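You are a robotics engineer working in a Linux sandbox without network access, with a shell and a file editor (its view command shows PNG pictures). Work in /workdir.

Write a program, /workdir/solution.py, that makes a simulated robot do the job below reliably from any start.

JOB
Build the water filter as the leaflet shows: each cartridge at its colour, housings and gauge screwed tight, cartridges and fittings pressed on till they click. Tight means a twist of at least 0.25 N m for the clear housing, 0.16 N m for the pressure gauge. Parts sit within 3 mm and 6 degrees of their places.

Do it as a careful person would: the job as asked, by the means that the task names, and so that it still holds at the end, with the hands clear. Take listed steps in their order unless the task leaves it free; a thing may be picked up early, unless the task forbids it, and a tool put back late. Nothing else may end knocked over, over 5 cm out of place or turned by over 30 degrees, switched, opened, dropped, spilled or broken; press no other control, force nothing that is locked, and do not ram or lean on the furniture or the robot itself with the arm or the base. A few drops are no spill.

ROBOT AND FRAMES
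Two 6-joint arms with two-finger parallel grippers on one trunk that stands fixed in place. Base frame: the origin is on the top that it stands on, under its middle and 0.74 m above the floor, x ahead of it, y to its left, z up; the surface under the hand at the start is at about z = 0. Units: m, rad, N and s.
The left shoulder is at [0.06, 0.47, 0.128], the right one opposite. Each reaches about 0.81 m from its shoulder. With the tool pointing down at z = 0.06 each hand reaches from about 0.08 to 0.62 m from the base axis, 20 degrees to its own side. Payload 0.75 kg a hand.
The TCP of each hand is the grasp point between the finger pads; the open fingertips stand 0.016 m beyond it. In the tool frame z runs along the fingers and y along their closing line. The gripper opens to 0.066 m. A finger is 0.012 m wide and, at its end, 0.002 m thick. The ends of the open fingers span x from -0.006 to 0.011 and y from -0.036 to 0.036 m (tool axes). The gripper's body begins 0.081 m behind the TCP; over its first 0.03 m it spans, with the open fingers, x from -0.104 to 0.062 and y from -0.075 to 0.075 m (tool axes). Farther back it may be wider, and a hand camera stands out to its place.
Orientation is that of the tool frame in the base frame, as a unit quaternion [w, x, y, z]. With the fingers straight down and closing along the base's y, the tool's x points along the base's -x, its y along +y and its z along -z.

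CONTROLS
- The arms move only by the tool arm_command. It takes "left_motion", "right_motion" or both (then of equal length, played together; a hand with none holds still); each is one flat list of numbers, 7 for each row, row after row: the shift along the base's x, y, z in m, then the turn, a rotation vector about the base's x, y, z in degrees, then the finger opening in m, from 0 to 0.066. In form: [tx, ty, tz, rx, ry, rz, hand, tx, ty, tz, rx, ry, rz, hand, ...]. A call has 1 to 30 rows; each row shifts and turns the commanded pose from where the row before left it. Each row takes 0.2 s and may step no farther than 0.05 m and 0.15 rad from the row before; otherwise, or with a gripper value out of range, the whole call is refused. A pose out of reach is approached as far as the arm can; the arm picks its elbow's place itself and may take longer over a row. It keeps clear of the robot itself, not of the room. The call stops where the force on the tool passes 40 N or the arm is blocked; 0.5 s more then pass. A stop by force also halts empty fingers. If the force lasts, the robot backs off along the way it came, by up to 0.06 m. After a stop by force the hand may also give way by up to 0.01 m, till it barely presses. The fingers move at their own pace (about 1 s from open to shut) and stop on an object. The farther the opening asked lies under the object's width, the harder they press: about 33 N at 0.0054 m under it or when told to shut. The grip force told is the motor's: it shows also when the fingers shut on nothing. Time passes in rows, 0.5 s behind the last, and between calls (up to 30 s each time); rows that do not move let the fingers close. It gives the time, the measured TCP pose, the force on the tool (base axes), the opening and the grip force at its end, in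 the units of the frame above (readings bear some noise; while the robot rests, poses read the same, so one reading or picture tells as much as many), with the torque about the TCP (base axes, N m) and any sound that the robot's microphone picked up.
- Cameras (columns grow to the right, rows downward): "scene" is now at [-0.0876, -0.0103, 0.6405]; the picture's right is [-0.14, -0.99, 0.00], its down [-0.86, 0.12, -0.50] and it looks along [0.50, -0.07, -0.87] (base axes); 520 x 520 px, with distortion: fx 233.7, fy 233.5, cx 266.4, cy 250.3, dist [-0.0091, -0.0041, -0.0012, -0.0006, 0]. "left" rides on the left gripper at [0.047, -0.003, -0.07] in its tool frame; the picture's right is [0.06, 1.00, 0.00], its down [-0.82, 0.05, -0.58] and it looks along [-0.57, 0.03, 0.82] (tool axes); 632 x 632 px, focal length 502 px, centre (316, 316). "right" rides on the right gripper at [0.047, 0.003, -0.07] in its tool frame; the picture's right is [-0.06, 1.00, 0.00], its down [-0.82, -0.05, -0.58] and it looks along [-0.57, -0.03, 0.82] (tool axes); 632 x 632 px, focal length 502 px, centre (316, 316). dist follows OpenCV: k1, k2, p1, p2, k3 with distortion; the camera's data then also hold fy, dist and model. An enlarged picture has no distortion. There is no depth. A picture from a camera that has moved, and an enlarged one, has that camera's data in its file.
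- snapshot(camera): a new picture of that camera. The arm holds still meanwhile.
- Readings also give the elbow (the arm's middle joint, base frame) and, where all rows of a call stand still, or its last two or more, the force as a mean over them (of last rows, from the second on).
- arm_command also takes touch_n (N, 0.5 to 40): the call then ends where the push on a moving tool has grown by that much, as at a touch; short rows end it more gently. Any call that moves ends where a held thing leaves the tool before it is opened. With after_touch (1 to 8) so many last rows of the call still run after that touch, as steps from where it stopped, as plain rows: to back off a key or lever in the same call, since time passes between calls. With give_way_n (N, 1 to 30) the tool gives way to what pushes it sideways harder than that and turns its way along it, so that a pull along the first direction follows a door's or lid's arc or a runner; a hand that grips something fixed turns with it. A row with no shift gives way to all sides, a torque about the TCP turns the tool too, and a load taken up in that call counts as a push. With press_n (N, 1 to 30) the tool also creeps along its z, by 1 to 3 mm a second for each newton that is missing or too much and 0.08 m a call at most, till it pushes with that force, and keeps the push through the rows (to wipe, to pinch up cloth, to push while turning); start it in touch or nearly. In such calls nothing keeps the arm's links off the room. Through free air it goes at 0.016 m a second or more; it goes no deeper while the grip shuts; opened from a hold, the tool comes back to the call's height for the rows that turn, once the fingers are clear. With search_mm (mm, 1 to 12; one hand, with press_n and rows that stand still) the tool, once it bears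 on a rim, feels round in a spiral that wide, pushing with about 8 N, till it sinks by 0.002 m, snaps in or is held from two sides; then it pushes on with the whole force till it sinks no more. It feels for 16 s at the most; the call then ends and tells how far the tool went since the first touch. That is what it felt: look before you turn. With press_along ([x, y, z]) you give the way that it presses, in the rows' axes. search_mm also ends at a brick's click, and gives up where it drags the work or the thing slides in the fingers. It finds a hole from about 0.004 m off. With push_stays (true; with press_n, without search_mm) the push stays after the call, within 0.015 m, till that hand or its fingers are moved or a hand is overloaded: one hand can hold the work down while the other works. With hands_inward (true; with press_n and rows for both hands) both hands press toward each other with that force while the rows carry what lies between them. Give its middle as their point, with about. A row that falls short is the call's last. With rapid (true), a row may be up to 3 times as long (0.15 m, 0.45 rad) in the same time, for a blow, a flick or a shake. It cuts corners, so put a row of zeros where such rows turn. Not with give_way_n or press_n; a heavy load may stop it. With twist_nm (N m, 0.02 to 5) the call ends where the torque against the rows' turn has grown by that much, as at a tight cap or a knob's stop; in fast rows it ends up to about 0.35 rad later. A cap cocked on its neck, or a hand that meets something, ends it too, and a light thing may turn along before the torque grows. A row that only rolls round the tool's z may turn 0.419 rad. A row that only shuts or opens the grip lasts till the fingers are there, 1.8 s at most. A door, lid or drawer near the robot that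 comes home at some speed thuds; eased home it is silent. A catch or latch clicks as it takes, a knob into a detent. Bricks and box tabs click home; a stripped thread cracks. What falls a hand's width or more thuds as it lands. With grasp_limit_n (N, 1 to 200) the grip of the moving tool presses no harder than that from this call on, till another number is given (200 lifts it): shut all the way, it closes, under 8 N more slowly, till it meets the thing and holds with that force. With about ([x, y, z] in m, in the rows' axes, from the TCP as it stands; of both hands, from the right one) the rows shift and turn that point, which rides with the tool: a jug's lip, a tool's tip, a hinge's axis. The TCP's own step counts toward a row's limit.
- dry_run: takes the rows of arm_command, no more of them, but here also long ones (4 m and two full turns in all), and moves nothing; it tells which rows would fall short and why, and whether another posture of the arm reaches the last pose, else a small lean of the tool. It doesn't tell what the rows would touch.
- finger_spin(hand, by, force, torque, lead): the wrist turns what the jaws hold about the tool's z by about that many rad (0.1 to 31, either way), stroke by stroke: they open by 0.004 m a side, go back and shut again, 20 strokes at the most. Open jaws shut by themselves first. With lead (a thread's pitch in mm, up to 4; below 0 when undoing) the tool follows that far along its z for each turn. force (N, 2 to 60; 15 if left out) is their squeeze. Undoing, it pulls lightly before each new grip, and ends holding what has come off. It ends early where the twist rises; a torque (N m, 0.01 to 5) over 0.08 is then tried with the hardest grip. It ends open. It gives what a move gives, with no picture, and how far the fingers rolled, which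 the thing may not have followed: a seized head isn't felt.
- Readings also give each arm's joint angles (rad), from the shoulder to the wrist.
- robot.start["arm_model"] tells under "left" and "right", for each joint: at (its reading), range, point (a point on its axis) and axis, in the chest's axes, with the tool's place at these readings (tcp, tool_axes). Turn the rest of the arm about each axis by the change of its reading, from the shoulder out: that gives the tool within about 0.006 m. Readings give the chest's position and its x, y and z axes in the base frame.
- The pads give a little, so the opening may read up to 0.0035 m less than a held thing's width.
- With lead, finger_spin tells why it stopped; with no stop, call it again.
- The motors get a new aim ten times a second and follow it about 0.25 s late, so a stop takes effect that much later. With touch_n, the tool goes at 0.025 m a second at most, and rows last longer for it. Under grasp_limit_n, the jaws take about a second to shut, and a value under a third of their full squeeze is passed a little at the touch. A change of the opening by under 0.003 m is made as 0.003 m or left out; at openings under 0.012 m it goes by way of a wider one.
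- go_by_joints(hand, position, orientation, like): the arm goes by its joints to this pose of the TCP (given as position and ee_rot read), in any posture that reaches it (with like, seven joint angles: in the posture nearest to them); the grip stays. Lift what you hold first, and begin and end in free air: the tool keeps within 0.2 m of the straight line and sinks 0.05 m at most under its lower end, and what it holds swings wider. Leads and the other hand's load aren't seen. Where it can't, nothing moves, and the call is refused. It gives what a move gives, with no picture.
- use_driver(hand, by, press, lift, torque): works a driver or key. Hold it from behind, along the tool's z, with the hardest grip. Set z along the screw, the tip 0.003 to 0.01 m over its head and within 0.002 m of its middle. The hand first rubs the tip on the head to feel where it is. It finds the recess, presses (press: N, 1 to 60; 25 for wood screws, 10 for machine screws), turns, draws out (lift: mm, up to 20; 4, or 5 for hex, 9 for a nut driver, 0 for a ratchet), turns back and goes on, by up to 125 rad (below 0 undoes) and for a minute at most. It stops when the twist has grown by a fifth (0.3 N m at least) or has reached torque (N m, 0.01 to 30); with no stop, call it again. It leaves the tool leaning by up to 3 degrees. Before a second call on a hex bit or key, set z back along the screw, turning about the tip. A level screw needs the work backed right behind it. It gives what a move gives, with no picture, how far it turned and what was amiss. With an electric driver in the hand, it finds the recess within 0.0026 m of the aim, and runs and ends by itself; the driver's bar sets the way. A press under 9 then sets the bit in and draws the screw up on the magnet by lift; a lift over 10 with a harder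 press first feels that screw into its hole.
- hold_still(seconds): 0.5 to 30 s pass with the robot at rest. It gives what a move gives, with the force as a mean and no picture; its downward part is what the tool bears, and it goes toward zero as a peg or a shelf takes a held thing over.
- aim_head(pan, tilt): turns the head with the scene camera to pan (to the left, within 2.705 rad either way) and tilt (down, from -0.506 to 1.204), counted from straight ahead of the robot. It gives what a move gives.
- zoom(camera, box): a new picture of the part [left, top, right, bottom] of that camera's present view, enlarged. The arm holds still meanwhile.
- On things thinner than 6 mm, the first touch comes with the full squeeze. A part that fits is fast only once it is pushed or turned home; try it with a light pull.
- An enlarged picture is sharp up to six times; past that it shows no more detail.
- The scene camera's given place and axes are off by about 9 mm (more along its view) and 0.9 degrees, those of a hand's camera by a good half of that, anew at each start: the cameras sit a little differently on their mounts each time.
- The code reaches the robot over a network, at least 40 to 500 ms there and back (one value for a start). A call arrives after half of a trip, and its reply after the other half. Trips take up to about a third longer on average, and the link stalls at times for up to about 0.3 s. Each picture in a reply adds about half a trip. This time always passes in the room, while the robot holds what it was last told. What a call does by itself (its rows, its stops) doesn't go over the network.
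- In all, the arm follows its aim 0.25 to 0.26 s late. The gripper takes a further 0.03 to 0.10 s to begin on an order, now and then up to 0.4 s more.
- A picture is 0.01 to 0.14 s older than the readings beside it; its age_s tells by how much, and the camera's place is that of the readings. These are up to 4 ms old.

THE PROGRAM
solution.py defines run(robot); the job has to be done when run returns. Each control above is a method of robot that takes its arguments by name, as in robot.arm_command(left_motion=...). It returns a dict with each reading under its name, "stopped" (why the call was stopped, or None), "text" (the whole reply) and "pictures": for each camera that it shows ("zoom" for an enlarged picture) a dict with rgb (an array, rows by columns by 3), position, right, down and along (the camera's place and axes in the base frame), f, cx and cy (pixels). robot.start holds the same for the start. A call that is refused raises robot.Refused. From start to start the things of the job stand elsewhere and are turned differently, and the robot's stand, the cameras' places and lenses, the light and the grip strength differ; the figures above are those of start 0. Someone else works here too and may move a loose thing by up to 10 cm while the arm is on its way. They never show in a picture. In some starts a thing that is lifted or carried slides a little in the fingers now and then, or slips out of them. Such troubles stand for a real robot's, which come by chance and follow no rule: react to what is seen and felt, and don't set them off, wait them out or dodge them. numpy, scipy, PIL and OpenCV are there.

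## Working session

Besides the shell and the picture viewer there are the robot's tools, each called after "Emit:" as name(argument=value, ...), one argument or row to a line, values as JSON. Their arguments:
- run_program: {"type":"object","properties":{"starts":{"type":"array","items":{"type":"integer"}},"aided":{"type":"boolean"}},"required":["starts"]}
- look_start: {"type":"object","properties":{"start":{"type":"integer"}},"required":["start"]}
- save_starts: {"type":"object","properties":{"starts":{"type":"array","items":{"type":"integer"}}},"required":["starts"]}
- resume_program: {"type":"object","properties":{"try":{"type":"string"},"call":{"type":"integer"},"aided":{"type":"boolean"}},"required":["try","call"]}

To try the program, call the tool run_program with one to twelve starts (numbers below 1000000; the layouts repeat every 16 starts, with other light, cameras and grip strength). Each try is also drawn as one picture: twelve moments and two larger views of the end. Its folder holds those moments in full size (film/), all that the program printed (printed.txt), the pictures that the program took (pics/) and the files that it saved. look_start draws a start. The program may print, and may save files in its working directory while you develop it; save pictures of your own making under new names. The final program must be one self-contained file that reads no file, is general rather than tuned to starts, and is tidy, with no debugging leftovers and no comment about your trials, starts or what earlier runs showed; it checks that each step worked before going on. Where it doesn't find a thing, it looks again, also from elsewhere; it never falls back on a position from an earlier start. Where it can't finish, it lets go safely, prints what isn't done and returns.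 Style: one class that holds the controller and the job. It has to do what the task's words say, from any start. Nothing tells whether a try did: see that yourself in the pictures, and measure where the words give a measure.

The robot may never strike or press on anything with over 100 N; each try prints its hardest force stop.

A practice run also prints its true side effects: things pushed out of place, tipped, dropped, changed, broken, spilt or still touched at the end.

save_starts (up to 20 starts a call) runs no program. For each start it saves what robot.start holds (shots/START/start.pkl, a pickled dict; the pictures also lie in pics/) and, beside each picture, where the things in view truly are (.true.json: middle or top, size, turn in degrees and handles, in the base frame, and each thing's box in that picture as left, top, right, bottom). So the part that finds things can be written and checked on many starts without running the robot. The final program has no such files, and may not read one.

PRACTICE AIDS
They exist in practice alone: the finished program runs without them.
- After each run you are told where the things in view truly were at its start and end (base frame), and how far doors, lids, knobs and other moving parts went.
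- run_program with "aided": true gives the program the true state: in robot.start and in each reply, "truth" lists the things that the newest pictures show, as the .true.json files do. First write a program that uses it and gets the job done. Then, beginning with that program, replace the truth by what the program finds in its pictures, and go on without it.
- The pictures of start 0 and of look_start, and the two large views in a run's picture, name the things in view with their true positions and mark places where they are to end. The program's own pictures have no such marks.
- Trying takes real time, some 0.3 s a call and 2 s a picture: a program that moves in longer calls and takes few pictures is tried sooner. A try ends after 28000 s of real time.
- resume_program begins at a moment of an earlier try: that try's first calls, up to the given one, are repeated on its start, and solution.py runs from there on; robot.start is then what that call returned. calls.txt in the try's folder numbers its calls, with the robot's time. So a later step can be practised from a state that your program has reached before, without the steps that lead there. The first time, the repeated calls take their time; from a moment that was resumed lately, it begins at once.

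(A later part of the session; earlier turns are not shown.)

```bash
cd /workdir; cat src/c_vision.py src/d_arm.py
```

```text
# ---------------------------------------------------------------- pictures

def blur(image, sigma):
    return cv2.GaussianBlur(image, (0, 0), sigma)


def wood_colour(rgb):
    sample = rgb[::4, ::4].reshape(-1, 3) + 6.0
    r, g, b = sample.T
    wood = sample[(r > 1.05 * g) & (r < 1.8 * g) & (g > 1.2 * b) & (g < 2.8 * b) & (g > 30)]
    return np.median(wood, 0) if len(wood) > 300 else np.array([135, 100, 60])


def tints(rgb, wood):
    """How much each pixel looks like each colour, with the wooden top as the colour reference."""
    r, g, b = np.moveaxis((blur(rgb, 1) + 6) / wood * [1.35, 1, 0.6], 2, 0).astype('f4')
    green, blue = ramp(g / np.maximum(r, b), 1.1, 1.28), ramp(b / np.maximum(r, g), 1.08, 1.25)
    grey = ramp(b / r, 0.52, 0.66) * ramp(r / g, 1.33, 1.22) * (1 - green) * (1 - blue)
    return dict(red=ramp(r / g, 1.7, 2.2), green=green, blue=blue, grey=grey, white=grey * ramp(g, 0.9, 1.5),
                wood=ramp(b / r, 0.66, 0.52) * ramp(r / g, 1.1, 1.2) * ramp(r / g, 2.2, 1.7),
                black=np.maximum(grey * ramp(g, 1.1, 0.75), ramp(g, 0.5, 0.3)),
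                yellow=ramp(g * g / b, 2.3, 3.4) * ramp(g / b, 1.8, 2.1) * ramp(r / g, 1.6, 1.4))


def make_view(picture, wood=None):
    rgb = picture['rgb'].astype('f4')
    wood = wood_colour(rgb) if wood is None else wood
    u, _, v = np.linalg.svd(np.c_[picture['right'], picture['down'], picture['along']])
    shade = np.log(blur(rgb, 0.7) + 25)
    gx, gy = cv2.Sobel(shade, -1, 1, 0) / 8, cv2.Sobel(shade, -1, 0, 1) / 8
    return SimpleNamespace(T=pose(picture['position'], u @ v), f=picture['f'], shade=shade, wood=wood, tints=tints(rgb, wood),
                           grains={}, centre=np.array([picture['cx'], picture['cy']]), open=np.ones(rgb.shape[:2], 'u1'),
                           tensor=np.stack([gx * gx - gy * gy, 2 * gx * gy, gx * gx + gy * gy], -1).sum(2))


def project(view, points, camera=None):
    p = place(inv(view.T if camera is None else camera), points)
    return p[..., :2] / np.maximum(p[..., 2:], 1e-3) * view.f + view.centre


def pick(view, image, pixels):
    """The image's values at these pixels, and which of them the view shows."""
    height, width = view.open.shape
    u, v = np.rint(pixels[..., 0]).astype(int), np.rint(pixels[..., 1]).astype(int)
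    inside = (u > 1) & (u < width - 2) & (v > 1) & (v < height - 2)
    u, v = u.clip(0, width - 1), v.clip(0, height - 1)
    return image[v, u], inside & (view.open[v, u] > 0)


def in_sight(points, eye, shape):
    way = (eye - points) / norm(eye - points, axis=1)[:, None]
    probes = points[:, None] + np.geomspace(0.001, 0.16, 22)[:, None] * way[:, None]
    ends, radii = shape[:, :6].reshape(-1, 2, 3), shape[:, 6:8].max(1)[:, None]
    near = ((ends.max(1) + radii > probes.min((0, 1))) & (ends.min(1) - radii < probes.max((0, 1)))).all(1)
    return gap_to_shape(probes, shape[near]).min(1) > -0.0002 if near.any() else np.ones(len(points), bool)


def outline(model, eye, others=None):
    """Points and directions of the edges that a model shows to an eye, all in the model's frame."""
    lines = model.lines[(np.cross(Z, model.lines[:, 3:]) * (eye - model.lines[:, :3])).sum(1) > 0]
    points, ways = [lines[:, :3]], [lines[:, 3:]]
    for (*ends, ra, rb, bore), rims in zip(model.shape, model.rims):
        a, b = np.reshape(ends, (2, 3))
        length = norm(b - a)
        axis = (b - a) / length
        front = eye - a - (eye - a) @ axis * axis
        distance = norm(front)
        front, beside = front / distance, np.cross(axis, front / distance)
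        if bore:
            out = circle(1, count=64)
            section = np.array([(r + i * CHAMFER * side, z + (1 - i) * CHAMFER * up) for i in (0, 1)
                                for r, side in ((ra, -1), (bore, 1)) for z, up in ((0, 1), (length, -1))])
            corners = a + section[:, :1, None] * out + section[:, 1:, None] * Z
            aside = ((corners - eye) * np.cross(np.cross(Z, out), corners.mean(0) - eye)).sum(-1)
            points += [corners[k, np.arange(len(out))] for k in (aside.argmin(0), aside.argmax(0))]
            ways += [np.cross(Z, out)] * 2
            continue
        for centre, radius in itertools.compress([(a, ra), (b, rb)], rims):
            out = circle(1, count=int(np.clip(radius * 2200, 12, 48))) @ [front, beside, axis]
            points.append(centre + radius * out)
            ways.append(np.cross(axis, out))
        graze = (ra + (rb - ra) * ((eye - a) @ axis) / length) / distance
        if abs(graze) < 0.95:
            count = int(np.ceil(length / 0.004))
            for side in (-1, 1):
                out = graze * front + side * np.sqrt(1 - graze ** 2) * beside
                run = b - a + (rb - ra) * out
                points.append(a + ra * out + np.outer((np.arange(count) + 0.5) / count, run))
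                ways.append(np.tile(run / norm(run), (count, 1)))
    points, ways = np.vstack(points), np.vstack(ways)
    solids = model.shape[model.shape[:, 8] == 0]
    seen = in_sight(points, eye, solids if others is None else np.vstack([solids, others]))
    return points[seen], ways[seen]


def edges_of(view, model, T, others=None):
    back = inv(T)
    return outline(model, place(back, view.T[:3, 3])[0], None if others is None else moved(back, others))


def across(view, points, ways):
    """Where edge points show in the picture, and the edges' normals there."""
    pixels = project(view, points)
    way = project(view, points + 1e-4 * ways) - pixels
    return pixels, way[..., ::-1] * [1, -1] / np.maximum(norm(way, axis=-1, keepdims=True), 1e-9)


def edge_score(view, edges, poses, sigma):
    """For each pose, from -1 to 1: how well the picture's edges run along the model's."""
    sigma = 2 ** (round(2 * np.log2(sigma)) / 2)
    if sigma not in view.grains:
        tensor = blur(view.tensor, sigma)
        view.grains[sigma] = tensor[..., :2] / (tensor[..., 2:] + 0.002 / sigma)
    points, ways = edges
    pixels, n = across(view, place(poses, points), ways @ np.swapaxes(poses[..., :3, :3], -1, -2))
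    found, shown = pick(view, view.grains[sigma], pixels)
    agree = found[..., 0] * (n[..., 0] ** 2 - n[..., 1] ** 2) + found[..., 1] * 2 * n[..., 0] * n[..., 1]
    return (agree * shown).sum(-1) / np.maximum(shown.sum(-1), np.clip(len(points) / 4, 12, 35))


def colour_score(view, model, poses):
    """For each pose, up to 1: how well the picture's colours match the model's."""
    total = weights = 0
    for tint, weight, points in model.marks:
        found, shown = pick(view, view.tints[tint], project(view, place(poses, points)))
        total = total + weight * (found * shown).mean(-1)
        weights = weights + max(weight, 0) * np.maximum(shown.mean(-1), 0.4)
    return total / weights if model.marks else 1


def score(view, model, poses, sigma=1, others=None):
    """For each of several poses that lie close together, up to 1: how well the picture shows the model there."""
    edges = edges_of(view, model, poses[len(poses) // 2], others)
    return edge_score(view, edges, poses, sigma) + 0.5 * colour_score(view, model, poses) - 0.5


def pixel_size(view, T):
    return norm(origin(T) - origin(view.T)) / view.f


def search(view, model, T, spans, frame=None, others=None):
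    """The pose within spans of T (three shifts, three turns) that matches the view best, and its score."""
    spans, pixel = np.array(spans, float), pixel_size(view, T)
    pivot = origin(T if frame is None else frame)
    lever = np.r_[1, 1, 1, [norm(place(T, model.skin) - pivot, axis=1).max()] * 3]
    step = 1.5 * pixel
    while np.prod(2 * np.ceil(spans * lever / step) + 1) > 3000:
        step *= 1.2
    while True:
        counts = np.ceil(spans * lever / step).astype(int)
        shares = grid(*[np.arange(-n, n + 1) / max(n, 1) for n in counts])
        poses = nudged(T, shares * spans, frame)
        scores = score(view, model, poses, max(0.5 * step / pixel, 1), others)
        T = poses[(scores - 0.02 * norm(shares, axis=1)).argmax()]
        if step < 1.6 * pixel:
            return T, scores.max()
        spans, step = np.minimum(spans, 1.2 * step / lever), max(step / 2.5, 1.5 * pixel)


def match(view, model, T, width, others=None):
    """The model's edge points that have a picture edge within width pixels, with its place and normal."""
    points, ways = edges_of(view, model, T, others)
    pixels, n = across(view, place(T, points), ways @ T[:3, :3].T)
    offsets = np.arange(-width - 1, width + 1.1, 0.5)
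    probes = pixels[:, None] + offsets[:, None] * n[:, None]
    values = np.stack([map_coordinates(view.shade[..., c], probes.T[::-1], order=1, mode='nearest').T
                       for c in range(3)], -1)
    slope = norm(values[:, 2:] - values[:, :-2], axis=-1)
    peak = (slope[:, 1:-1] >= slope[:, :-2]) & (slope[:, 1:-1] > slope[:, 2:])
    k = (peak * slope[:, 1:-1] * np.exp(-(offsets[2:-2] / (width + 0.5)) ** 2)).argmax(1)
    rows = np.arange(len(k))
    low, top, high = (slope[rows, k + i] for i in range(3))
    offset = offsets[k + 2] + 0.25 * (low - high) / np.minimum(low - 2 * top + high, -1e-6)
    good = peak[rows, k] & (top > 0.03) & pick(view, view.open, probes)[1].all(1)
    return points[good], (pixels + offset[:, None] * n)[good], n[good]


def misfit(view, matches, T, camera=None):
    points, pixels, normals = matches
    return ((project(view, place(T, points), camera) - pixels) * normals).sum(1)


def refine(view, model, T, spreads, frame=None, others=None, widths=(4, 3, 2)):
    """T moved onto the picture's edges; spreads tell how far it may be off in each of the six ways."""
    spreads, x = np.array(spreads, float), np.zeros(6)
    for width in widths:
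        points, pixels, normals = match(view, model, nudged(T, x * spreads, frame), width, others)
        for _ in range(4):
            poses = nudged(T, (x + 0.01 * np.eye(7, 6)) * spreads, frame)
            errors = ((project(view, place(poses, points)) - pixels) * normals).sum(-1)
            slopes = (errors[:6] - errors[6]) / 0.01
            weighted = slopes / (1 + (3 * errors[6] / width) ** 2) / (1 + len(points) / 30) * (3 / width) ** 2
            x -= np.linalg.solve(weighted @ slopes.T + np.eye(6), weighted @ errors[6] + x)
    return nudged(T, x * spreads, frame)


def fit(view, model, T, ranges, spreads, frame=None, others=None):
    """The best match, and its score, within ever wider ranges of T; a good match ends the search."""
    best = None, -np.inf
    for spans in ranges:
        found, _ = search(view, model, T, spans, frame, others)
        found = refine(view, model, found, spreads, frame, others, widths=(8, 5, 3, 2))
        quality = score(view, model, found[None], max(0.0002 / pixel_size(view, T), 1), others)[0]
        if quality > best[1] + 0.04:
            best = found, quality
        if quality > 0.55:
            break
    return best


def cover(mask, pixels):
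    cv2.fillConvexPoly(mask, cv2.convexHull(np.rint(pixels).clip(-5000, 5000).astype('i4')), 1)


def explain(view, bodies, tints=('white', 'grey', 'black')):
    """Takes the plain colours of known convex bodies out of the view, so that they pass for nothing else."""
    mask = np.zeros_like(view.open)
    for points in bodies:
        if place(inv(view.T), points)[:, 2].min() > 0.03:
            cover(mask, project(view, points))
    for tint in tints:
        view.tints[tint] = view.tints[tint] * (1 - cv2.dilate(mask, np.ones((5, 5), 'u1')))


def spot(view, part, spots, peaks, others):
    """Upright poses, with their scores, where the view shows a part; spots is a map of places, NaN where none can be."""
    free = ~np.isnan(spots[..., 0])
    colour = colour_score(view, part, pose(spots[free]))
    free[free] = colour > 0.1
    if not free.any():
        return []
    poses = spun(pose(spots[free]), heading(origin(view.T) - spots[free]))
    core = np.flatnonzero(~part.shape[:, [0, 1, 3, 4]].any(1))
    edges = outline(model(part.shape[core], [], [part.rims[i] for i in core]), np.array([0.4, 0, 0.6]))
    rough = np.full(free.shape, -1.0)
    rough[free] = 0.5 * colour[colour > 0.1] + edge_score(view, edges, poses, 0.002 / pixel_size(view, poses[len(poses) // 2]))
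    tops = np.flatnonzero((rough == maximum_filter(rough, 7))[free])
    found = []
    for T in poses[tops[np.argsort(-rough[free][tops])[:peaks]]]:
        if not part.round:
            tries = nudged(T, grid(*[np.linspace(-0.008, 0.008, 9)] * 2, *[[0]] * 4))
            tries = [spun(tries, yaw) for yaw in np.arange(0, 6.28, 0.21)]
            T = np.concatenate(tries)[np.argmax([score(view, part, t, max(0.0012 / pixel_size(view, T), 1)) for t in tries])]
        spans = [0.006, 0.006, 0, 0, 0, 0] if part.round else [0.003, 0.003, 0, 0, 0, 0.15]
        found.append(search(view, part, T, spans, others=others))
    return found


# ---------------------------------------------------------------- the robot at work

class Setback(Exception):
    """A step did not go as planned."""


class FilterBuilder:
    def __init__(self, robot):
        self.robot = robot
        self.reading = dict(robot.start)
        self.arms = [self.new_arm('left', -1), self.new_arm('right', 1)]
        self.scene_fix = np.eye(4)
        self.tiles = self.base = self.leaflet = None
        self.parts = []
        self.clicked = False

    def new_arm(self, hand, side):
        """An arm's state: `told` is the arm as its readings have it, `errors` its calibration."""
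        stand = pose([0.06, -0.47 * side, 0.128])
        arm = SimpleNamespace(hand=hand, side=side, stand=stand, told=SimpleNamespace(side=side, stand=stand),
                              errors=np.zeros((3, 6)), opening=WIDEST, load=None, hold=None, parked=False, wood=None,
                              fingers=None, finger_quality=-np.inf)
        self.forget_aim(arm)
        return arm

    # ------------------------------------------------------------ moving

    def call(self, control, **arguments):
        try:
            reply = getattr(self.robot, control)(**arguments)
        except self.robot.Refused as refusal:
            raise Setback(f'{control} was refused: {refusal}') from refusal
        self.reading.update(reply)
        self.clicked |= any(sound in reply['text'].partition('heard:')[2].partition('\n')[0] for sound in ('snap', 'click'))
        return reply

    def read(self, arm):
        return pose(self.reading[arm.hand + '_position'],
                    Rotation.from_quat(np.roll(self.reading[arm.hand + '_ee_rot'], -1)).as_matrix())

    def joints(self, arm):
        return inverse(arm.told, self.read(arm)) + arm.errors[0]

    def tool(self, arm):
        return forward(arm, self.joints(arm))

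    def width(self, arm):
        return self.reading[arm.hand + '_grip_width']

    def forget_aim(self, arm):
        arm.aim, arm.bias = self.read(arm), np.zeros(6)

    def send(self, arm, rows, **options):
        """Plays rows; a stop, a short row or a press leaves the robot's aim where the hand is."""
        arm.parked = False
        for i in range(0, len(rows), 30):
            reply = self.call('arm_command', **{arm.hand + '_motion': np.ravel(rows[i:i + 30]).tolist()}, **options)
            reply['stopped'] = reply['stopped'] or ('out of reach' if 'out of reach' in reply['text'] else None)
            if reply['stopped'] or 'press_n' in options:
                self.forget_aim(arm)
                break
        return reply

    def wait(self, arm, rows=1, **options):
        return self.send(arm, [[0] * 6 + [arm.opening]] * rows, **options)

    def fingers(self, arm, opening):
        arm.opening = opening
        self.wait(arm)

    def press(self, arm, force, **options):
        """Presses straight down and eases off again."""
        self.wait(arm, 12, press_n=force, press_along=[0, 0, -1], **options)
        self.wait(arm, 5, press_n=1, press_along=[0, 0, -1])

    def lag(self, arm):
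        return inverse(arm.told, arm.aim) - inverse(arm.told, self.read(arm))

    def move(self, arm, *goals, step=0.04):
        """Moves through the goals, leading each joint by its sag and by its friction play."""
        path = joint_path(arm, self.joints(arm), goals, step)
        lag, aims = self.lag(arm), [arm.aim]
        for q, way in zip(path[1:], np.diff(path, axis=0)):
            lag = lag + (arm.bias + np.sign(way) * PLAY - lag) * ramp(abs(way), 0, rad(0.06)) ** 2
            aims.append(forward(arm.told, q - arm.errors[0] + lag))
        arm.aim = aims[-1]
        stopped = self.send(arm, [[*row, arm.opening] for row in rows_through(np.array(aims), step)])['stopped']
        if stopped and 'left the tool' in stopped and not arm.load:
            return self.move(arm, *goals, step=step)
        if stopped:
            raise Setback(f'the {arm.hand} arm stopped: {stopped}')
        lag = self.lag(arm)
        arm.bias = np.clip(arm.bias, lag - PLAY, lag + PLAY)
        if step <= 0.008:
            sliding = (self.joints(arm) - path[0]) * np.sign(way) > rad(0.15)
            arm.bias[sliding] = (lag - np.sign(way) * PLAY)[sliding]

    def settle(self, arm, goal, aside=0.001, upright=0.0012, tries=10):
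        """Brings the load's foot, or else the fingertips, to where the goal has them; gives the error that is left.
        Small errors are trimmed by the elbow and the wrist alone, which have the least play."""
        point, errors = origin(arm.hold) if arm.load else FINGERTIPS, []
        while True:
            q = self.joints(arm)
            points = place(forward(arm, q + 1e-4 * np.eye(7, 6)), point)[:, 0]
            errors.append(error := points[6] - place(goal, point)[0])
            leeway = max(len(errors) / 4, 1)
            stuck = len(errors) > 2 and norm(error) > 0.0025 and norm(error - errors[-3]) < 0.001
            if (norm(error[:2]) < leeway * aside and abs(error[2]) < leeway * upright or len(errors) > tries
                    or stuck or self.reading[arm.hand + '_ft_force'][2] > 7 and error[2] > upright):
                return error
            if norm(error) > 0.008 or lean(inv(goal) @ self.tool(arm)) > rad(2.5):
                self.move(arm, goal, step=0.004)
            else:
                slopes = (points[2:5] - points[6]).T / 1e-4
                first = int(abs(error[2]) < 0.7 * upright)
                q[2 + first:5] -= 0.9 * np.linalg.solve(slopes[:3 - first, first:], error[:3 - first])
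                self.move(arm, forward(arm, q), step=0.003)
```

```bash
cd /workdir; cat src/e_seeing.py src/f_planning.py
```

```text
    # ------------------------------------------------------------ seeing with the hands

    @staticmethod
    def camera_pose(arm, view, errors):
        """Where a hand's camera truly was, given the errors of the joints, its mount and the arm's stand."""
        true = SimpleNamespace(side=arm.side, stand=nudged(arm.told.stand, errors[2]))
        return forward(true, view.joints + errors[0]) @ view.mount @ nudged(np.eye(4), errors[1])

    def look(self, arm):
        """A view from the hand at rest, with the fingers masked out."""
        self.wait(arm, 2)
        view = make_view(self.call('snapshot', camera=arm.hand)['pictures'][arm.hand], arm.wood)
        arm.wood = view.wood
        view.joints, view.mount = inverse(arm.told, self.read(arm)), inv(self.read(arm)) @ view.T
        view.T = self.camera_pose(arm, view, arm.errors)
        fingers = np.zeros_like(view.open)
        for side in (-1, 1):
            points = finger_points(self.width(arm), side, 9)
            cover(fingers, project(view, place(self.tool(arm), points[points[:, 2] > -0.045])))
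        view.open = 1 - cv2.dilate(fingers, np.ones((15, 15), 'u1'))
        return view

    def viewpoints(self, arm, targets, yaws, tilts, heights):
        """The safe tool poses, at these heights, from which the hand's camera looks at one of the targets."""
        index, yaw, tilt, height = grid(range(len(targets)), rad(yaws), rad(tilts), heights).T
        target = np.array(targets)[index.astype(int)]
        T = tool_pose(target, bearing(arm, target) + yaw, tilt)
        eye, along = place(T, CAMERA)[:, 0], T[:, :3, :3] @ CAMERA_AXIS
        T = shifted(T, target - eye - along * ((2 * target[:, 2] - eye[:, 2] - height) / along[:, 2])[:, None])
        T = T[reaches(arm, T) & (norm(T[:, :2, 3], axis=1) > 0.17)]
        return T[self.clearance(arm, T, hand_points(WIDEST)) > 0.028]

    def look_from(self, arm, T):
        arm.opening = WIDEST
        self.travel(arm, T)
        return self.look(arm)

    def register(self, view, shift, tilt):
        """Where the base shows in a view whose camera is only roughly placed, and how well it does."""
        T, _ = search(view, BASE, self.base, [2.5 * shift, 2.5 * shift, 0, 0, 0, 2 * tilt])
        T = refine(view, BASE, T, [shift] * 3 + [tilt] * 3, widths=(14, 10, 6, 4, 2))
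        return T, edge_score(view, edges_of(view, BASE, T), T, 1)

    def adjust(self, arm, views):
        """Fits an arm's errors so that its views show the fingers, and the base, where they are."""
        spreads = np.array([[0.02, 0.01, 0.01, 0.04, 0.04, 0.04], [0.005] * 3 + [0.008] * 3,
                            [0.02, 0.02, 0.005, 0.005, 0.005, 0.03]])
        stack = SimpleNamespace(joints=np.array([view.joints for view in views]), mount=views[0].mount)

        def misfits(x):
            errors = x.reshape(3, 6) * spreads
            return np.concatenate([x, misfit(views[0], arm.fingers, np.eye(4), stack.mount @ nudged(np.eye(4), errors[1])),
                                   *(misfit(view, view.matches, self.base, camera)
                                     for view, camera in zip(views, self.camera_pose(arm, stack, errors)))])

        x = (arm.errors / spreads).ravel()
        for scale in (20, 0.7):
            x = least_squares(misfits, x, loss='soft_l1', f_scale=scale, max_nfev=15).x
        arm.errors = x.reshape(3, 6) * spreads
        arm.stand = nudged(arm.told.stand, arm.errors[2])

    def find_fingers(self, arm, view):
        """Notes where the fingers' edges show, which tells how the camera sits on the hand."""
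        view = SimpleNamespace(**{**vars(view), 'open': np.ones_like(view.open)})
        T, quality = fit(view, FINGERS, self.tool(arm), [[0.016] * 3 + [0] * 3], [0.003] * 3 + [0.008] * 3)
        if quality > arm.finger_quality:
            arm.fingers, arm.finger_quality = match(view, FINGERS, T, 2), quality

    def calibrate(self, arm):
        """Views the base from very different postures to learn where the arm's tool and camera truly are."""
        targets = origin(self.base) + 0.04 * Z - arm.side * np.outer([0, 0.07, 0.14], Y)
        poses = self.viewpoints(arm, targets, [0, 30, -30, 60, -60, 90, -90, 120, -120], [0, 15, -20], [0.26, 0.22, 0.18])
        postures, picked = inverse(arm, poses) * [3, 3, 3, 1.5, 1.5, 0.7], [0]
        while len(picked) < 12:
            picked.append(norm(postures[:, None] - postures[picked], axis=2).min(1).argmax())
        views, good = [], []

        def take_in(view, T, quality):
            if quality > 0.5:
                view.matches = match(view, BASE, T, 2)
                good.append(view)

        for i in [0, *sorted(picked[1:], key=lambda i: abs(postures[i, 5]))]:
            views.append(view := self.look_from(arm, poses[i]))
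            if len(views) < 4:
                self.find_fingers(arm, view)
            take_in(view, *self.register(view, 0.02, 0.05))
            if good:
                self.adjust(arm, good)
        for _ in range(2):
            good.clear()
            for view in views:
                view.T = self.camera_pose(arm, view, arm.errors)
                take_in(view, *fit(view, BASE, self.base, [[0.004, 0.004, 0, 0, 0, 0]], [0.002] * 3 + [0.005] * 3))
            if len(good) < 7 or arm.finger_quality < 0.5:
                raise Setback(f'the {arm.hand} camera does not see the base and the fingers well enough')
            self.adjust(arm, good)

    def assembly(self):
        """A model of the base with the parts that are finished on it."""
        done = [part for part in self.parts if part.done]
        whole = model(np.vstack([BASE.shape, *(moved(inv(self.base) @ part.T, part.model.shape) for part in done)]),
                      [], sum((part.model.rims for part in done), BASE.rims), BASE.lines)
        return whole, self.shapes(*done)

    def base_in(self, view):
        """The base as this view has it, which takes up what the calibration leaves; follows it if it has moved."""
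        whole, others = self.assembly()
        hidden = np.zeros_like(view.open)
        for part in (arm.load for arm in self.arms if arm.load):
            if part.kind == 'ring':
                hidden[view.tints['red'] > 0.3] = 1
            else:
                for frustum in moved(part.T, part.model.shape):
                    cover(hidden, project(view, skin(frustum)))
        view.open = view.open * (1 - cv2.dilate(hidden, np.ones((5, 5), 'u1')))
        T, quality = fit(view, whole, self.base, [[0.004, 0.004, 0, 0, 0, 0], [0.015, 0.015, 0, 0, 0, 0.045]],
                         [0.002, 0.002, 0.001, 0.002, 0.002, 0.005], others=others)
        if quality < 0.3:
            raise Setback('the base is not where it was')
        self.move_base(T)
        return T

    def move_base(self, T):
        T, sockets = spun(pose(origin(T) * [1, 1, 0]), heading(T[:3, 0])), BASE.shape[:9, :3]
        if norm(place(T, sockets) - place(self.base, sockets), axis=1).max() > 0.004:
            for part in self.parts:
                if part.seat:
                    part.T = T @ inv(self.base) @ part.T
            self.base = T

    # ------------------------------------------------------------ seeing from the head

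    def scene_view(self, box):
        view = make_view(self.call('zoom', camera='scene', box=[float(edge) for edge in box])['pictures']['zoom'])
        view.T = self.scene_fix @ view.T
        return view

    def find_base(self):
        """Finds the base, which from then on fixes the frame, and the leaflet."""
        for pan, tilt in [(0, 1.05), (0.15, 0.95), (-0.15, 1.15)]:
            self.call('aim_head', pan=pan, tilt=tilt)
            wide = make_view(self.call('snapshot', camera='scene')['pictures']['scene'])
            self.base = self.search_base(wide)
            middle = project(wide, origin(self.base) + 0.04 * Z)[0]
            view = self.scene_view([*middle - 0.29 * wide.f, *middle + 0.29 * wide.f])
            seen, quality = self.register(view, 0.008, 0.016)
            if quality > 0.4:
                break
        else:
            raise Setback('the base is not in sight')
        self.base = spun(pose(origin(seen) * [1, 1, 0]), heading(seen[:3, 0]))
        self.scene_fix = self.base @ inv(seen)
        wide.T = self.scene_fix @ wide.T
        corners = project(wide, np.array([[0.2, 0.57, 0], [0.2, -0.57, 0], [0.7, 0, 0.13], [-0.02, 0, 0]]))
        (left, _), (right, _), (_, top), (_, bottom) = corners.clip(0, len(wide.open))
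        self.tiles = [[x, top, x + bottom - top, bottom] for x in (left, right - bottom + top)]
        view = self.scene_view(self.tiles[0])
        poses = nudged(self.base, grid(np.arange(0.1, 0.3, 0.003), np.arange(-0.05, 0.25, 0.003), *[[0]] * 4))
        self.leaflet = poses[colour_score(view, LEAFLET, poses).argmax()]

    @staticmethod
    def search_base(view):
        poses = nudged(np.eye(4), grid(np.arange(0.1, 0.6, 0.01), np.arange(-0.3, 0.3, 0.01), [0], [0], [0],
                                       rad(np.arange(-30, 31, 6))))
        return search(view, BASE, poses[colour_score(view, BASE, poses).argmax()], [0.02, 0.02, 0, 0, 0, 0.08])[0]

    def missing(self):
        return [kind for kind in PARTS
                if sum(p.kind == kind for p in self.parts) < sum(step.kind == kind for step in STEPS)]

    def still_there(self, part, views):
        """Whether a view shows the part at its place, or none could show it."""
        others = self.shapes(part)
        shares = [pick(view, view.open, project(view, place(part.T, edges_of(view, part.model, part.T, others)[0])))[1].sum()
                  / len(edges_of(view, part.model, part.T)[0]) for view in views]
        view = views[int(np.argmax(shares))]
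        return max(shares) < 0.4 or search(view, part.model, part.T, [0.01, 0.01, 0, 0, 0, 0], others=others)[1] > 0.25

    def detect(self, views):
        """Adds the missing parts that these views show."""
        bodies = [place(self.base, grid([-0.07, 0.07], [-0.19, 0.19], [0, 0.033])), *map(skin, moved(self.base, BASE.shape))]
        spots = grid(np.arange(-0.03, 0.7, 0.005), np.arange(-0.56, 0.56, 0.005), [0]).reshape(146, -1, 3)
        for view in views:
            explain(view, bodies, ('white', 'grey'))
            explain(view, map(skin, np.vstack([MAST[:2], self.shapes()])))
        for kind in self.missing():
            model = PARTS[kind]
            places = spots + REST_HEIGHT * Z * (kind == 'ring')
            places[self.gaps(spots + 0.02 * Z) < 0.008] = np.nan
            found = [item for view in views for item in spot(view, model, places, 5, self.shapes())]
            for T, quality in sorted(found, key=lambda item: -item[1]):
                if quality > 0.3 and kind in self.missing() and all(norm((T - p.T)[:2, 3]) > 0.025 for p in self.parts):
                    self.parts.append(SimpleNamespace(kind=kind, model=model, T=T, seat=None, fast=False, done=False))
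                    for view in views:
                        explain(view, map(skin, moved(T, model.shape)))

    def look_over(self, target):
        """A view of a place on the top from whichever hand gets there."""
        self.park_all()
        for arm in sorted(self.arms, key=lambda arm: arm.side * target[1]):
            for T in self.viewpoints(arm, [target], [0, 60, -60], [-15, 5], [0.24])[:1]:
                return self.look_from(arm, T)
        return None

    def survey(self):
        """Brings the places of the loose parts up to date; what the head does not see well, the hands look for."""
        self.park_all()
        views = [self.scene_view(box) for box in self.tiles]
        self.parts = [part for part in self.parts if part.seat or self.still_there(part, views)]
        known = len(self.parts)
        self.detect(views)
        for part in self.parts[known:]:
            view = None if part.model.round else self.look_over(origin(part.T) + part.model.skin.mean(0) * Z)
            if view:
                self.parts = self.others(part)
                self.detect([view])
                self.park_all()
        eye = origin(views[0].T) * [1, 1, 0]
        hidden = [origin(p.T) + 0.15 * (origin(p.T) - eye) for p in self.parts if p.model.skin[:, 2].max() > 0.05]
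        for target in hidden + list(grid([0.12, 0.3, 0.48], [-0.38, -0.14, 0.14, 0.38], [0])):
            view = self.missing() and self.look_over(target)
            if view:
                self.detect([view])
                self.park_all()

    # ------------------------------------------------------------ seeing a part from close by

    def around(self, part):
        return np.vstack([self.shapes(part), moved(self.base, BASE.shape)])

    def locate(self, view, part):
        """Finds a standing part near its known place."""
        others, spin = self.around(part), 0 if part.model.round else 1
        T, quality = search(view, part.model, part.T, [0.014, 0.014, 0, 0, 0, 0.25 * spin], others=others)
        if quality < 0.2:
            self.parts = self.others(part)
            raise Setback(f'the {part.kind} is not where it was')
        part.T = refine(view, part.model, T, [0.003, 0.003, 0.001, 0, 0, 0.05 * spin], others=others)

    def check_hold(self, arm, view):
        """Finds how the load lies in the fingers now."""
        self.check_grip(arm)
        part, tool = arm.load, self.tool(arm)
        T, spin = tool @ arm.hold, 0 if part.model.round else 1
        ahead = np.cross(tool[:3, 1], T[:3, 2])
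        frame = pose(place(tool, np.array([PAD, 0, 0.01]))[0], np.c_[ahead, np.cross(T[:3, 2], ahead), T[:3, 2]])
        ring = part.kind == 'ring'
        ranges = [[0.002, 0.002, 0.002, 0, 0, 0], [0.004, 0.002, 0.004 if ring else 0.01, 0, 0.1, 0.1 * spin],
                  [0.003, 0.002, 0.004, 0, 0.1 if spin else 0.4, 0.6 * spin]]
        T, quality = fit(view, part.model, T, ranges, [0.002, 0.001, 0.003, 0.03 if ring else 0.005, 0.03, 0.05 * spin], frame)
        if quality < 0.15:
            raise Setback(f'the {part.kind} does not lie in the fingers as it should')
        arm.hold, part.T = inv(tool) @ T, T

    def inspect(self, arm, part):
        """Looks at a part on its seat; gives its pose in the seat's frame."""
        view = self.look(arm)
        home, spin = self.base_in(view) @ part.seat.T, 0 if part.model.round else 1
        if part.kind == 'ring':
            way, tilt, offset, height = grid(YAWS, rad([0, 8, 16, 22, 28, 34]), [0, 0.003, 0.006, 0.01], np.arange(0, 0.023, 0.003)).T
            low = np.c_[np.cos(way), np.sin(way), 0 * way]
            poses = nudged(home, np.c_[low * offset[:, None] + np.outer(height, Z), np.cross(Z, low) * tilt[:, None]])
            poses = poses[(height > 0.028 * np.sin(tilt) - 0.002) & (offset < 0.001 + 0.02 * tilt)]
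            others, edges = self.around(part), edges_of(view, part.model, home)
            rough = edge_score(view, edges, poses, 4) + colour_score(view, part.model, poses)
            fits = [refine(view, part.model, T, [0.002, 0.002, 0.003, 0.1, 0.1, 0], others=others, widths=(10, 6, 3, 2))
                    for T in poses[np.argsort(-rough)[:24:4]]]
            fits = [refine(view, part.model, home, [0.0004] * 3 + [0.005] * 3, others=others, widths=(6, 3, 2))] + [
                T for T in fits if place(inv(home) @ T, circle(0.028))[:, 2].min() > -0.003]
            qualities = [score(view, part.model, T[None], others=others)[0] + 0.12 * (T is fits[0]) for T in fits]
            T, quality = fits[int(np.argmax(qualities))], max(qualities)
        else:
            others = self.around(part)
            T, quality = search(view, part.model, shifted(home, 0.005 * Z), [0.001, 0.001, 0.009, 0, 0, 0.4 * spin], others=others)
            T = refine(view, part.model, T, [0.0002, 0.0002, 0.005, 0.003, 0.003, 0.05 * spin], others=others)
        if quality < 0.15:
            self.parts = self.others(part)
            raise Setback(f'the {part.kind} is not on its seat')
        part.T = self.base @ part.seat.T @ inv(home) @ T
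        return inv(home) @ T

    # ------------------------------------------------------------ planning

    def shapes(self, *skipped):
        return np.vstack([np.zeros((0, 9))] + [moved(part.T, part.model.shape) for part in self.others(*skipped)])

    def others(self, *skipped):
        return [part for part in self.parts if not any(part is other for other in skipped)]

    def gaps(self, points, *skipped):
        """Each point's distance from the room and its things, up to 0.03 m; the top and the plate may be come close to."""
        flat = points.reshape(-1, 3)
        x, y, z = place(inv(self.leaflet), flat).T
        board = np.max([0.8 * (LEAFLET_SLOPE * z - x), -y - 0.03, y - LEAFLET_WIDTH], 0)
        gap = np.min([z + 0.013, SILL - x, board, gap_to_box(flat, shifted(self.base, -0.013 * Z), PLATE)], 0).clip(None, 0.03)
        for shape in [MAST, *(moved(arm.stand, TURRET) for arm in self.arms), *np.split(moved(self.base, BASE.shape), [3, 6, 9]),
                      *(moved(part.T, part.model.shape) for part in self.others(*skipped))]:
            ends, margin = shape[:, :6].reshape(-1, 3), shape[:, 6:8].max() + 0.03
            near = np.flatnonzero(z < ends[:, 2].max() + 0.035)
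            near = near[((flat[near] > ends.min(0) - margin) & (flat[near] < ends.max(0) + margin)).all(1)]
            gap[near] = np.minimum(gap[near], gap_to_shape(flat[near], shape))
        return gap.reshape(points.shape[:-1])

    def clearance(self, arm, poses, points, *skipped):
        """For each tool pose, how near these points of the tool and the arm's links come to anything."""
        elbow = elbow_of(arm, inverse(arm, poses))
        links = np.concatenate([np.linspace((origin(arm.stand) + elbow) / 2, elbow, 2, axis=-2),
                                np.linspace(elbow, wrist_of(poses), 6, axis=-2)], -2)
        links = [links + 0.035 * way for way in (-Z, X, -X, Y, -Y)]
        return self.gaps(np.concatenate([place(poses, points), *links], -2), *skipped).min(-1)

    def travel(self, arm, goal):
        """Goes to the goal by the shortest of several ways that keeps the arm and its load clear."""
        start, q = self.tool(arm), self.joints(arm)
        points = hand_points(max(arm.opening, self.width(arm)))
        if arm.load:
            points = np.vstack([points, place(arm.hold, arm.load.model.skin), place(arm.hold, circle(0.012))])

        def rising(T, height):
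            return [drawn_in(arm, shifted(T, rise * Z)) for rise in np.linspace(0, height - T[2, 3], 4)[1:] if rise > 0.002]

        def route(height, detour):
            up, down = rising(start, height), [*rising(goal, height)[::-1], goal]
            middle = forward(arm, (inverse(arm, [start, *up][-1]) + inverse(arm, down[0])) / 2)
            legs = [up, [drawn_in(arm, shifted(middle, detour)), down[0]], down[1:]]
            poses = forward(arm, joint_path(arm, q, sum(legs, []), 0.018))
            steps = np.diff(origin(poses), axis=0)
            gap = self.clearance(arm, poses, points, arm.load)
            risk = ((0.03 - np.minimum(gap[1:], gap[:-1])) / 0.008) ** 2 @ norm(steps[:, :2], axis=1)
            barred = gap.min() < min(gap[0], gap[-1], 0.008) - 0.002 or not reaches(arm, poses[len(poses) // 2])
            return norm(steps, axis=1).sum() + risk + 10 * barred, legs

        heights = np.arange(min(start[2, 3], goal[2, 3]), 0.37, 0.03)
        cost, legs = min((route(height, 0 * Z) for height in heights), key=lambda item: item[0])
        if cost > 10:
            cost, legs = min((route(height, detour) for height in heights[::2] for detour in circle(0.09, 0.03)),
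                             key=lambda item: item[0])
        if cost > 10 or not reaches(arm, goal):
            raise Setback(f'the {arm.hand} arm has no clear way')
        for leg in filter(None, legs):
            self.move(arm, *leg)

    def park_all(self):
        for arm in self.arms:
            if not arm.parked:
                self.travel(arm, self.parking(arm))
                arm.parked = True

    @staticmethod
    def parking(arm):
        return tool_pose([0.24, -0.5 * arm.side, 0.27], 0)

    def burdens(self, arm, part, grasps, opening, standoffs, lift):
        """What each tool pose at a part costs, with its way in and out and a lift; infinite where it is barred."""
        way = np.array([backed(grasps, share * standoffs[:, None]) for share in (0, 0.5, 1)])
        able = reaches(arm, way[::2]).all(0) & reaches(arm, shifted(grasps, lift * Z))
        way = way[:, able]
        gap = self.clearance(arm, way, hand_points(opening), part).min(0)
        costs = np.full(able.shape, np.inf)
        costs[able] = np.where(gap > 0.002, (ramp(gap, 0.016, 0) * 3.2) ** 2 + 0.4 * ramp(stretch(arm, way[0]), 0.57, 0.6)
                               + 0.06 * inverse(arm, way[0])[:, 5] ** 2, np.inf)
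        return costs

    def grasp_costs(self, arm, part, T, lift=0.015):
        """The cost of every grasp of a part that stands at T, by grip and yaw."""
        return self.burdens(arm, part, T @ part.model.grasps, part.model.opening, part.model.standoffs, lift)

    @staticmethod
    def pairings(model, taking, giving):
        """Costs by grip, yaw of the grasp, and the part's turn from taking to giving."""
        return np.stack([model.costs + taking + np.roll(giving, -k, 1) for k in range(len(YAWS))], -1)

    def free_spots(self, part):
        """Places on the top in front of or beside the base with room all round."""
        spots = grid(np.arange(0.14, self.base[0, 3] + 0.07, 0.04), np.arange(-0.36, 0.37, 0.04), [0])
        room = self.gaps(spots[:, None] + np.vstack([circle(r, 0.018, 12) for r in (0.01, 0.04)]), part).min(1)
        return spots[(room > 0.015) & (gap_to_box(spots, self.base, PLATE) > 0.06)]

    def plan(self, seat):
        """The best next carry toward filling the seat: straight to it, or to a spot where the part can be taken anew."""
        parts = [part for part in self.parts if part.kind == seat.kind and not part.seat]
        if not parts:
            raise Setback(f'no loose {seat.kind} is in sight')
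        model, T, plans = parts[0].model, self.base @ seat.T, []
        dropped = seat.entry + 0.008 if seat.kind == 'ring' else 0
        steep = np.where(abs(model.tilts) > model.steepest, np.inf, 0)[:, None]
        giving = [self.grasp_costs(arm, parts[0], shifted(T, dropped * Z), seat.entry + HOVER - dropped) + steep
                  for arm in self.arms]
        takers = [(part, arm, self.grasp_costs(arm, part, part.T)) for part in parts for arm in self.arms]

        def offer(part, arm, costs, target, seat):
            grip, yaw, spin = np.unravel_index(costs.argmin(), costs.shape)
            plans.append(SimpleNamespace(cost=costs.min(), part=part, arm=arm, seat=seat, target=spun(target, YAWS[spin]),
                                         grasp=model.grasps[grip, yaw], standoff=model.standoffs[grip]))

        keyed = 0 if model.round else np.where(YAWS == 0, 0, np.inf)
        for part, arm, taking in takers:
            offer(part, arm, self.pairings(model, taking, giving[arm.side > 0]) + keyed, T, seat)
        if min(plan.cost for plan in plans) > RELAY_COST + 1 and seat.kind != 'ring':
            takers = sorted(takers, key=lambda item: self.pairings(model, item[2], np.zeros_like(item[2])).min())[:2]
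            for spot in sorted(self.free_spots(parts[0]), key=lambda spot: norm(spot - origin(T)))[:30]:
                there = [self.grasp_costs(arm, takers[0][0], pose(spot)) for arm in self.arms]
                onward = np.min([self.pairings(model, b, a).min((0, 1)) for a, b in zip(there, giving)], 0)
                for part, arm, taking in takers:
                    costs = self.pairings(model, taking, there[arm.side > 0]) + (onward.min() if model.round else onward)
                    offer(part, arm, costs + RELAY_COST, pose(spot), None)
        best = min(plans, key=lambda plan: plan.cost)
        if np.isinf(best.cost):
            raise Setback(f'no grasp brings the {seat.kind} to its place')
        return best

    def plan_turning(self, part):
        """The arm, the upright grasp and the pose to come from for screwing a part that stands on its thread."""
        options = []
        for arm, tips, tilt in itertools.product(self.arms, THREADS[part.kind].tips, rad([0, 2, 4, 6])):
            yaw = bearing(arm, origin(part.T))
            grasp = backed(tool_pose(origin(part.T) + (tips + 0.008) * Z, yaw, tilt), TIP - 0.008)
            standoff = part.model.skin[:, 2].max() - tips + 0.024
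            starts = backed(tool_pose(origin(grasp), yaw, rad(np.arange(0, 41, 8))), standoff)
            sweep = self.gaps(place(spun(grasp, YAWS), hand_points(part.model.width + 0.008)), part).min()
            if reaches(arm, grasp) and reaches(arm, starts).any() and sweep > 0:
                cost = np.degrees(tilt) - 10 * tips + 3 * ramp(sweep, 0.008, 0) + stretch(arm, grasp)
                options.append((cost, arm, inv(part.T) @ grasp, inv(part.T) @ starts[reaches(arm, starts).argmax()]))
        if not options:
            raise Setback(f'no hand can turn the {part.kind}')
        return min(options, key=lambda option: option[0])[1:]

    def plan_push(self, part, point, opening, yaw_costs=0):
        """The arm and the tool pose that put the fingertips on this point from above."""
        tilts = TILTS[:7, None]
        poses = backed(tool_pose(point, YAWS, tilts), TIP) @ pose(-PAD * X)
        costs = np.array([self.burdens(arm, part, shifted(poses, 0.02 * Z), opening, np.full(len(tilts), 0.04), 0)
                          + (tilts / 0.2) ** 2 + yaw_costs for arm in self.arms])
        if np.isinf(costs.min()):
            raise Setback(f'no hand can push the {part.kind} home')
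        side, tilt, yaw = np.unravel_index(costs.argmin(), costs.shape)
        return self.arms[side], poses[tilt, yaw]
```

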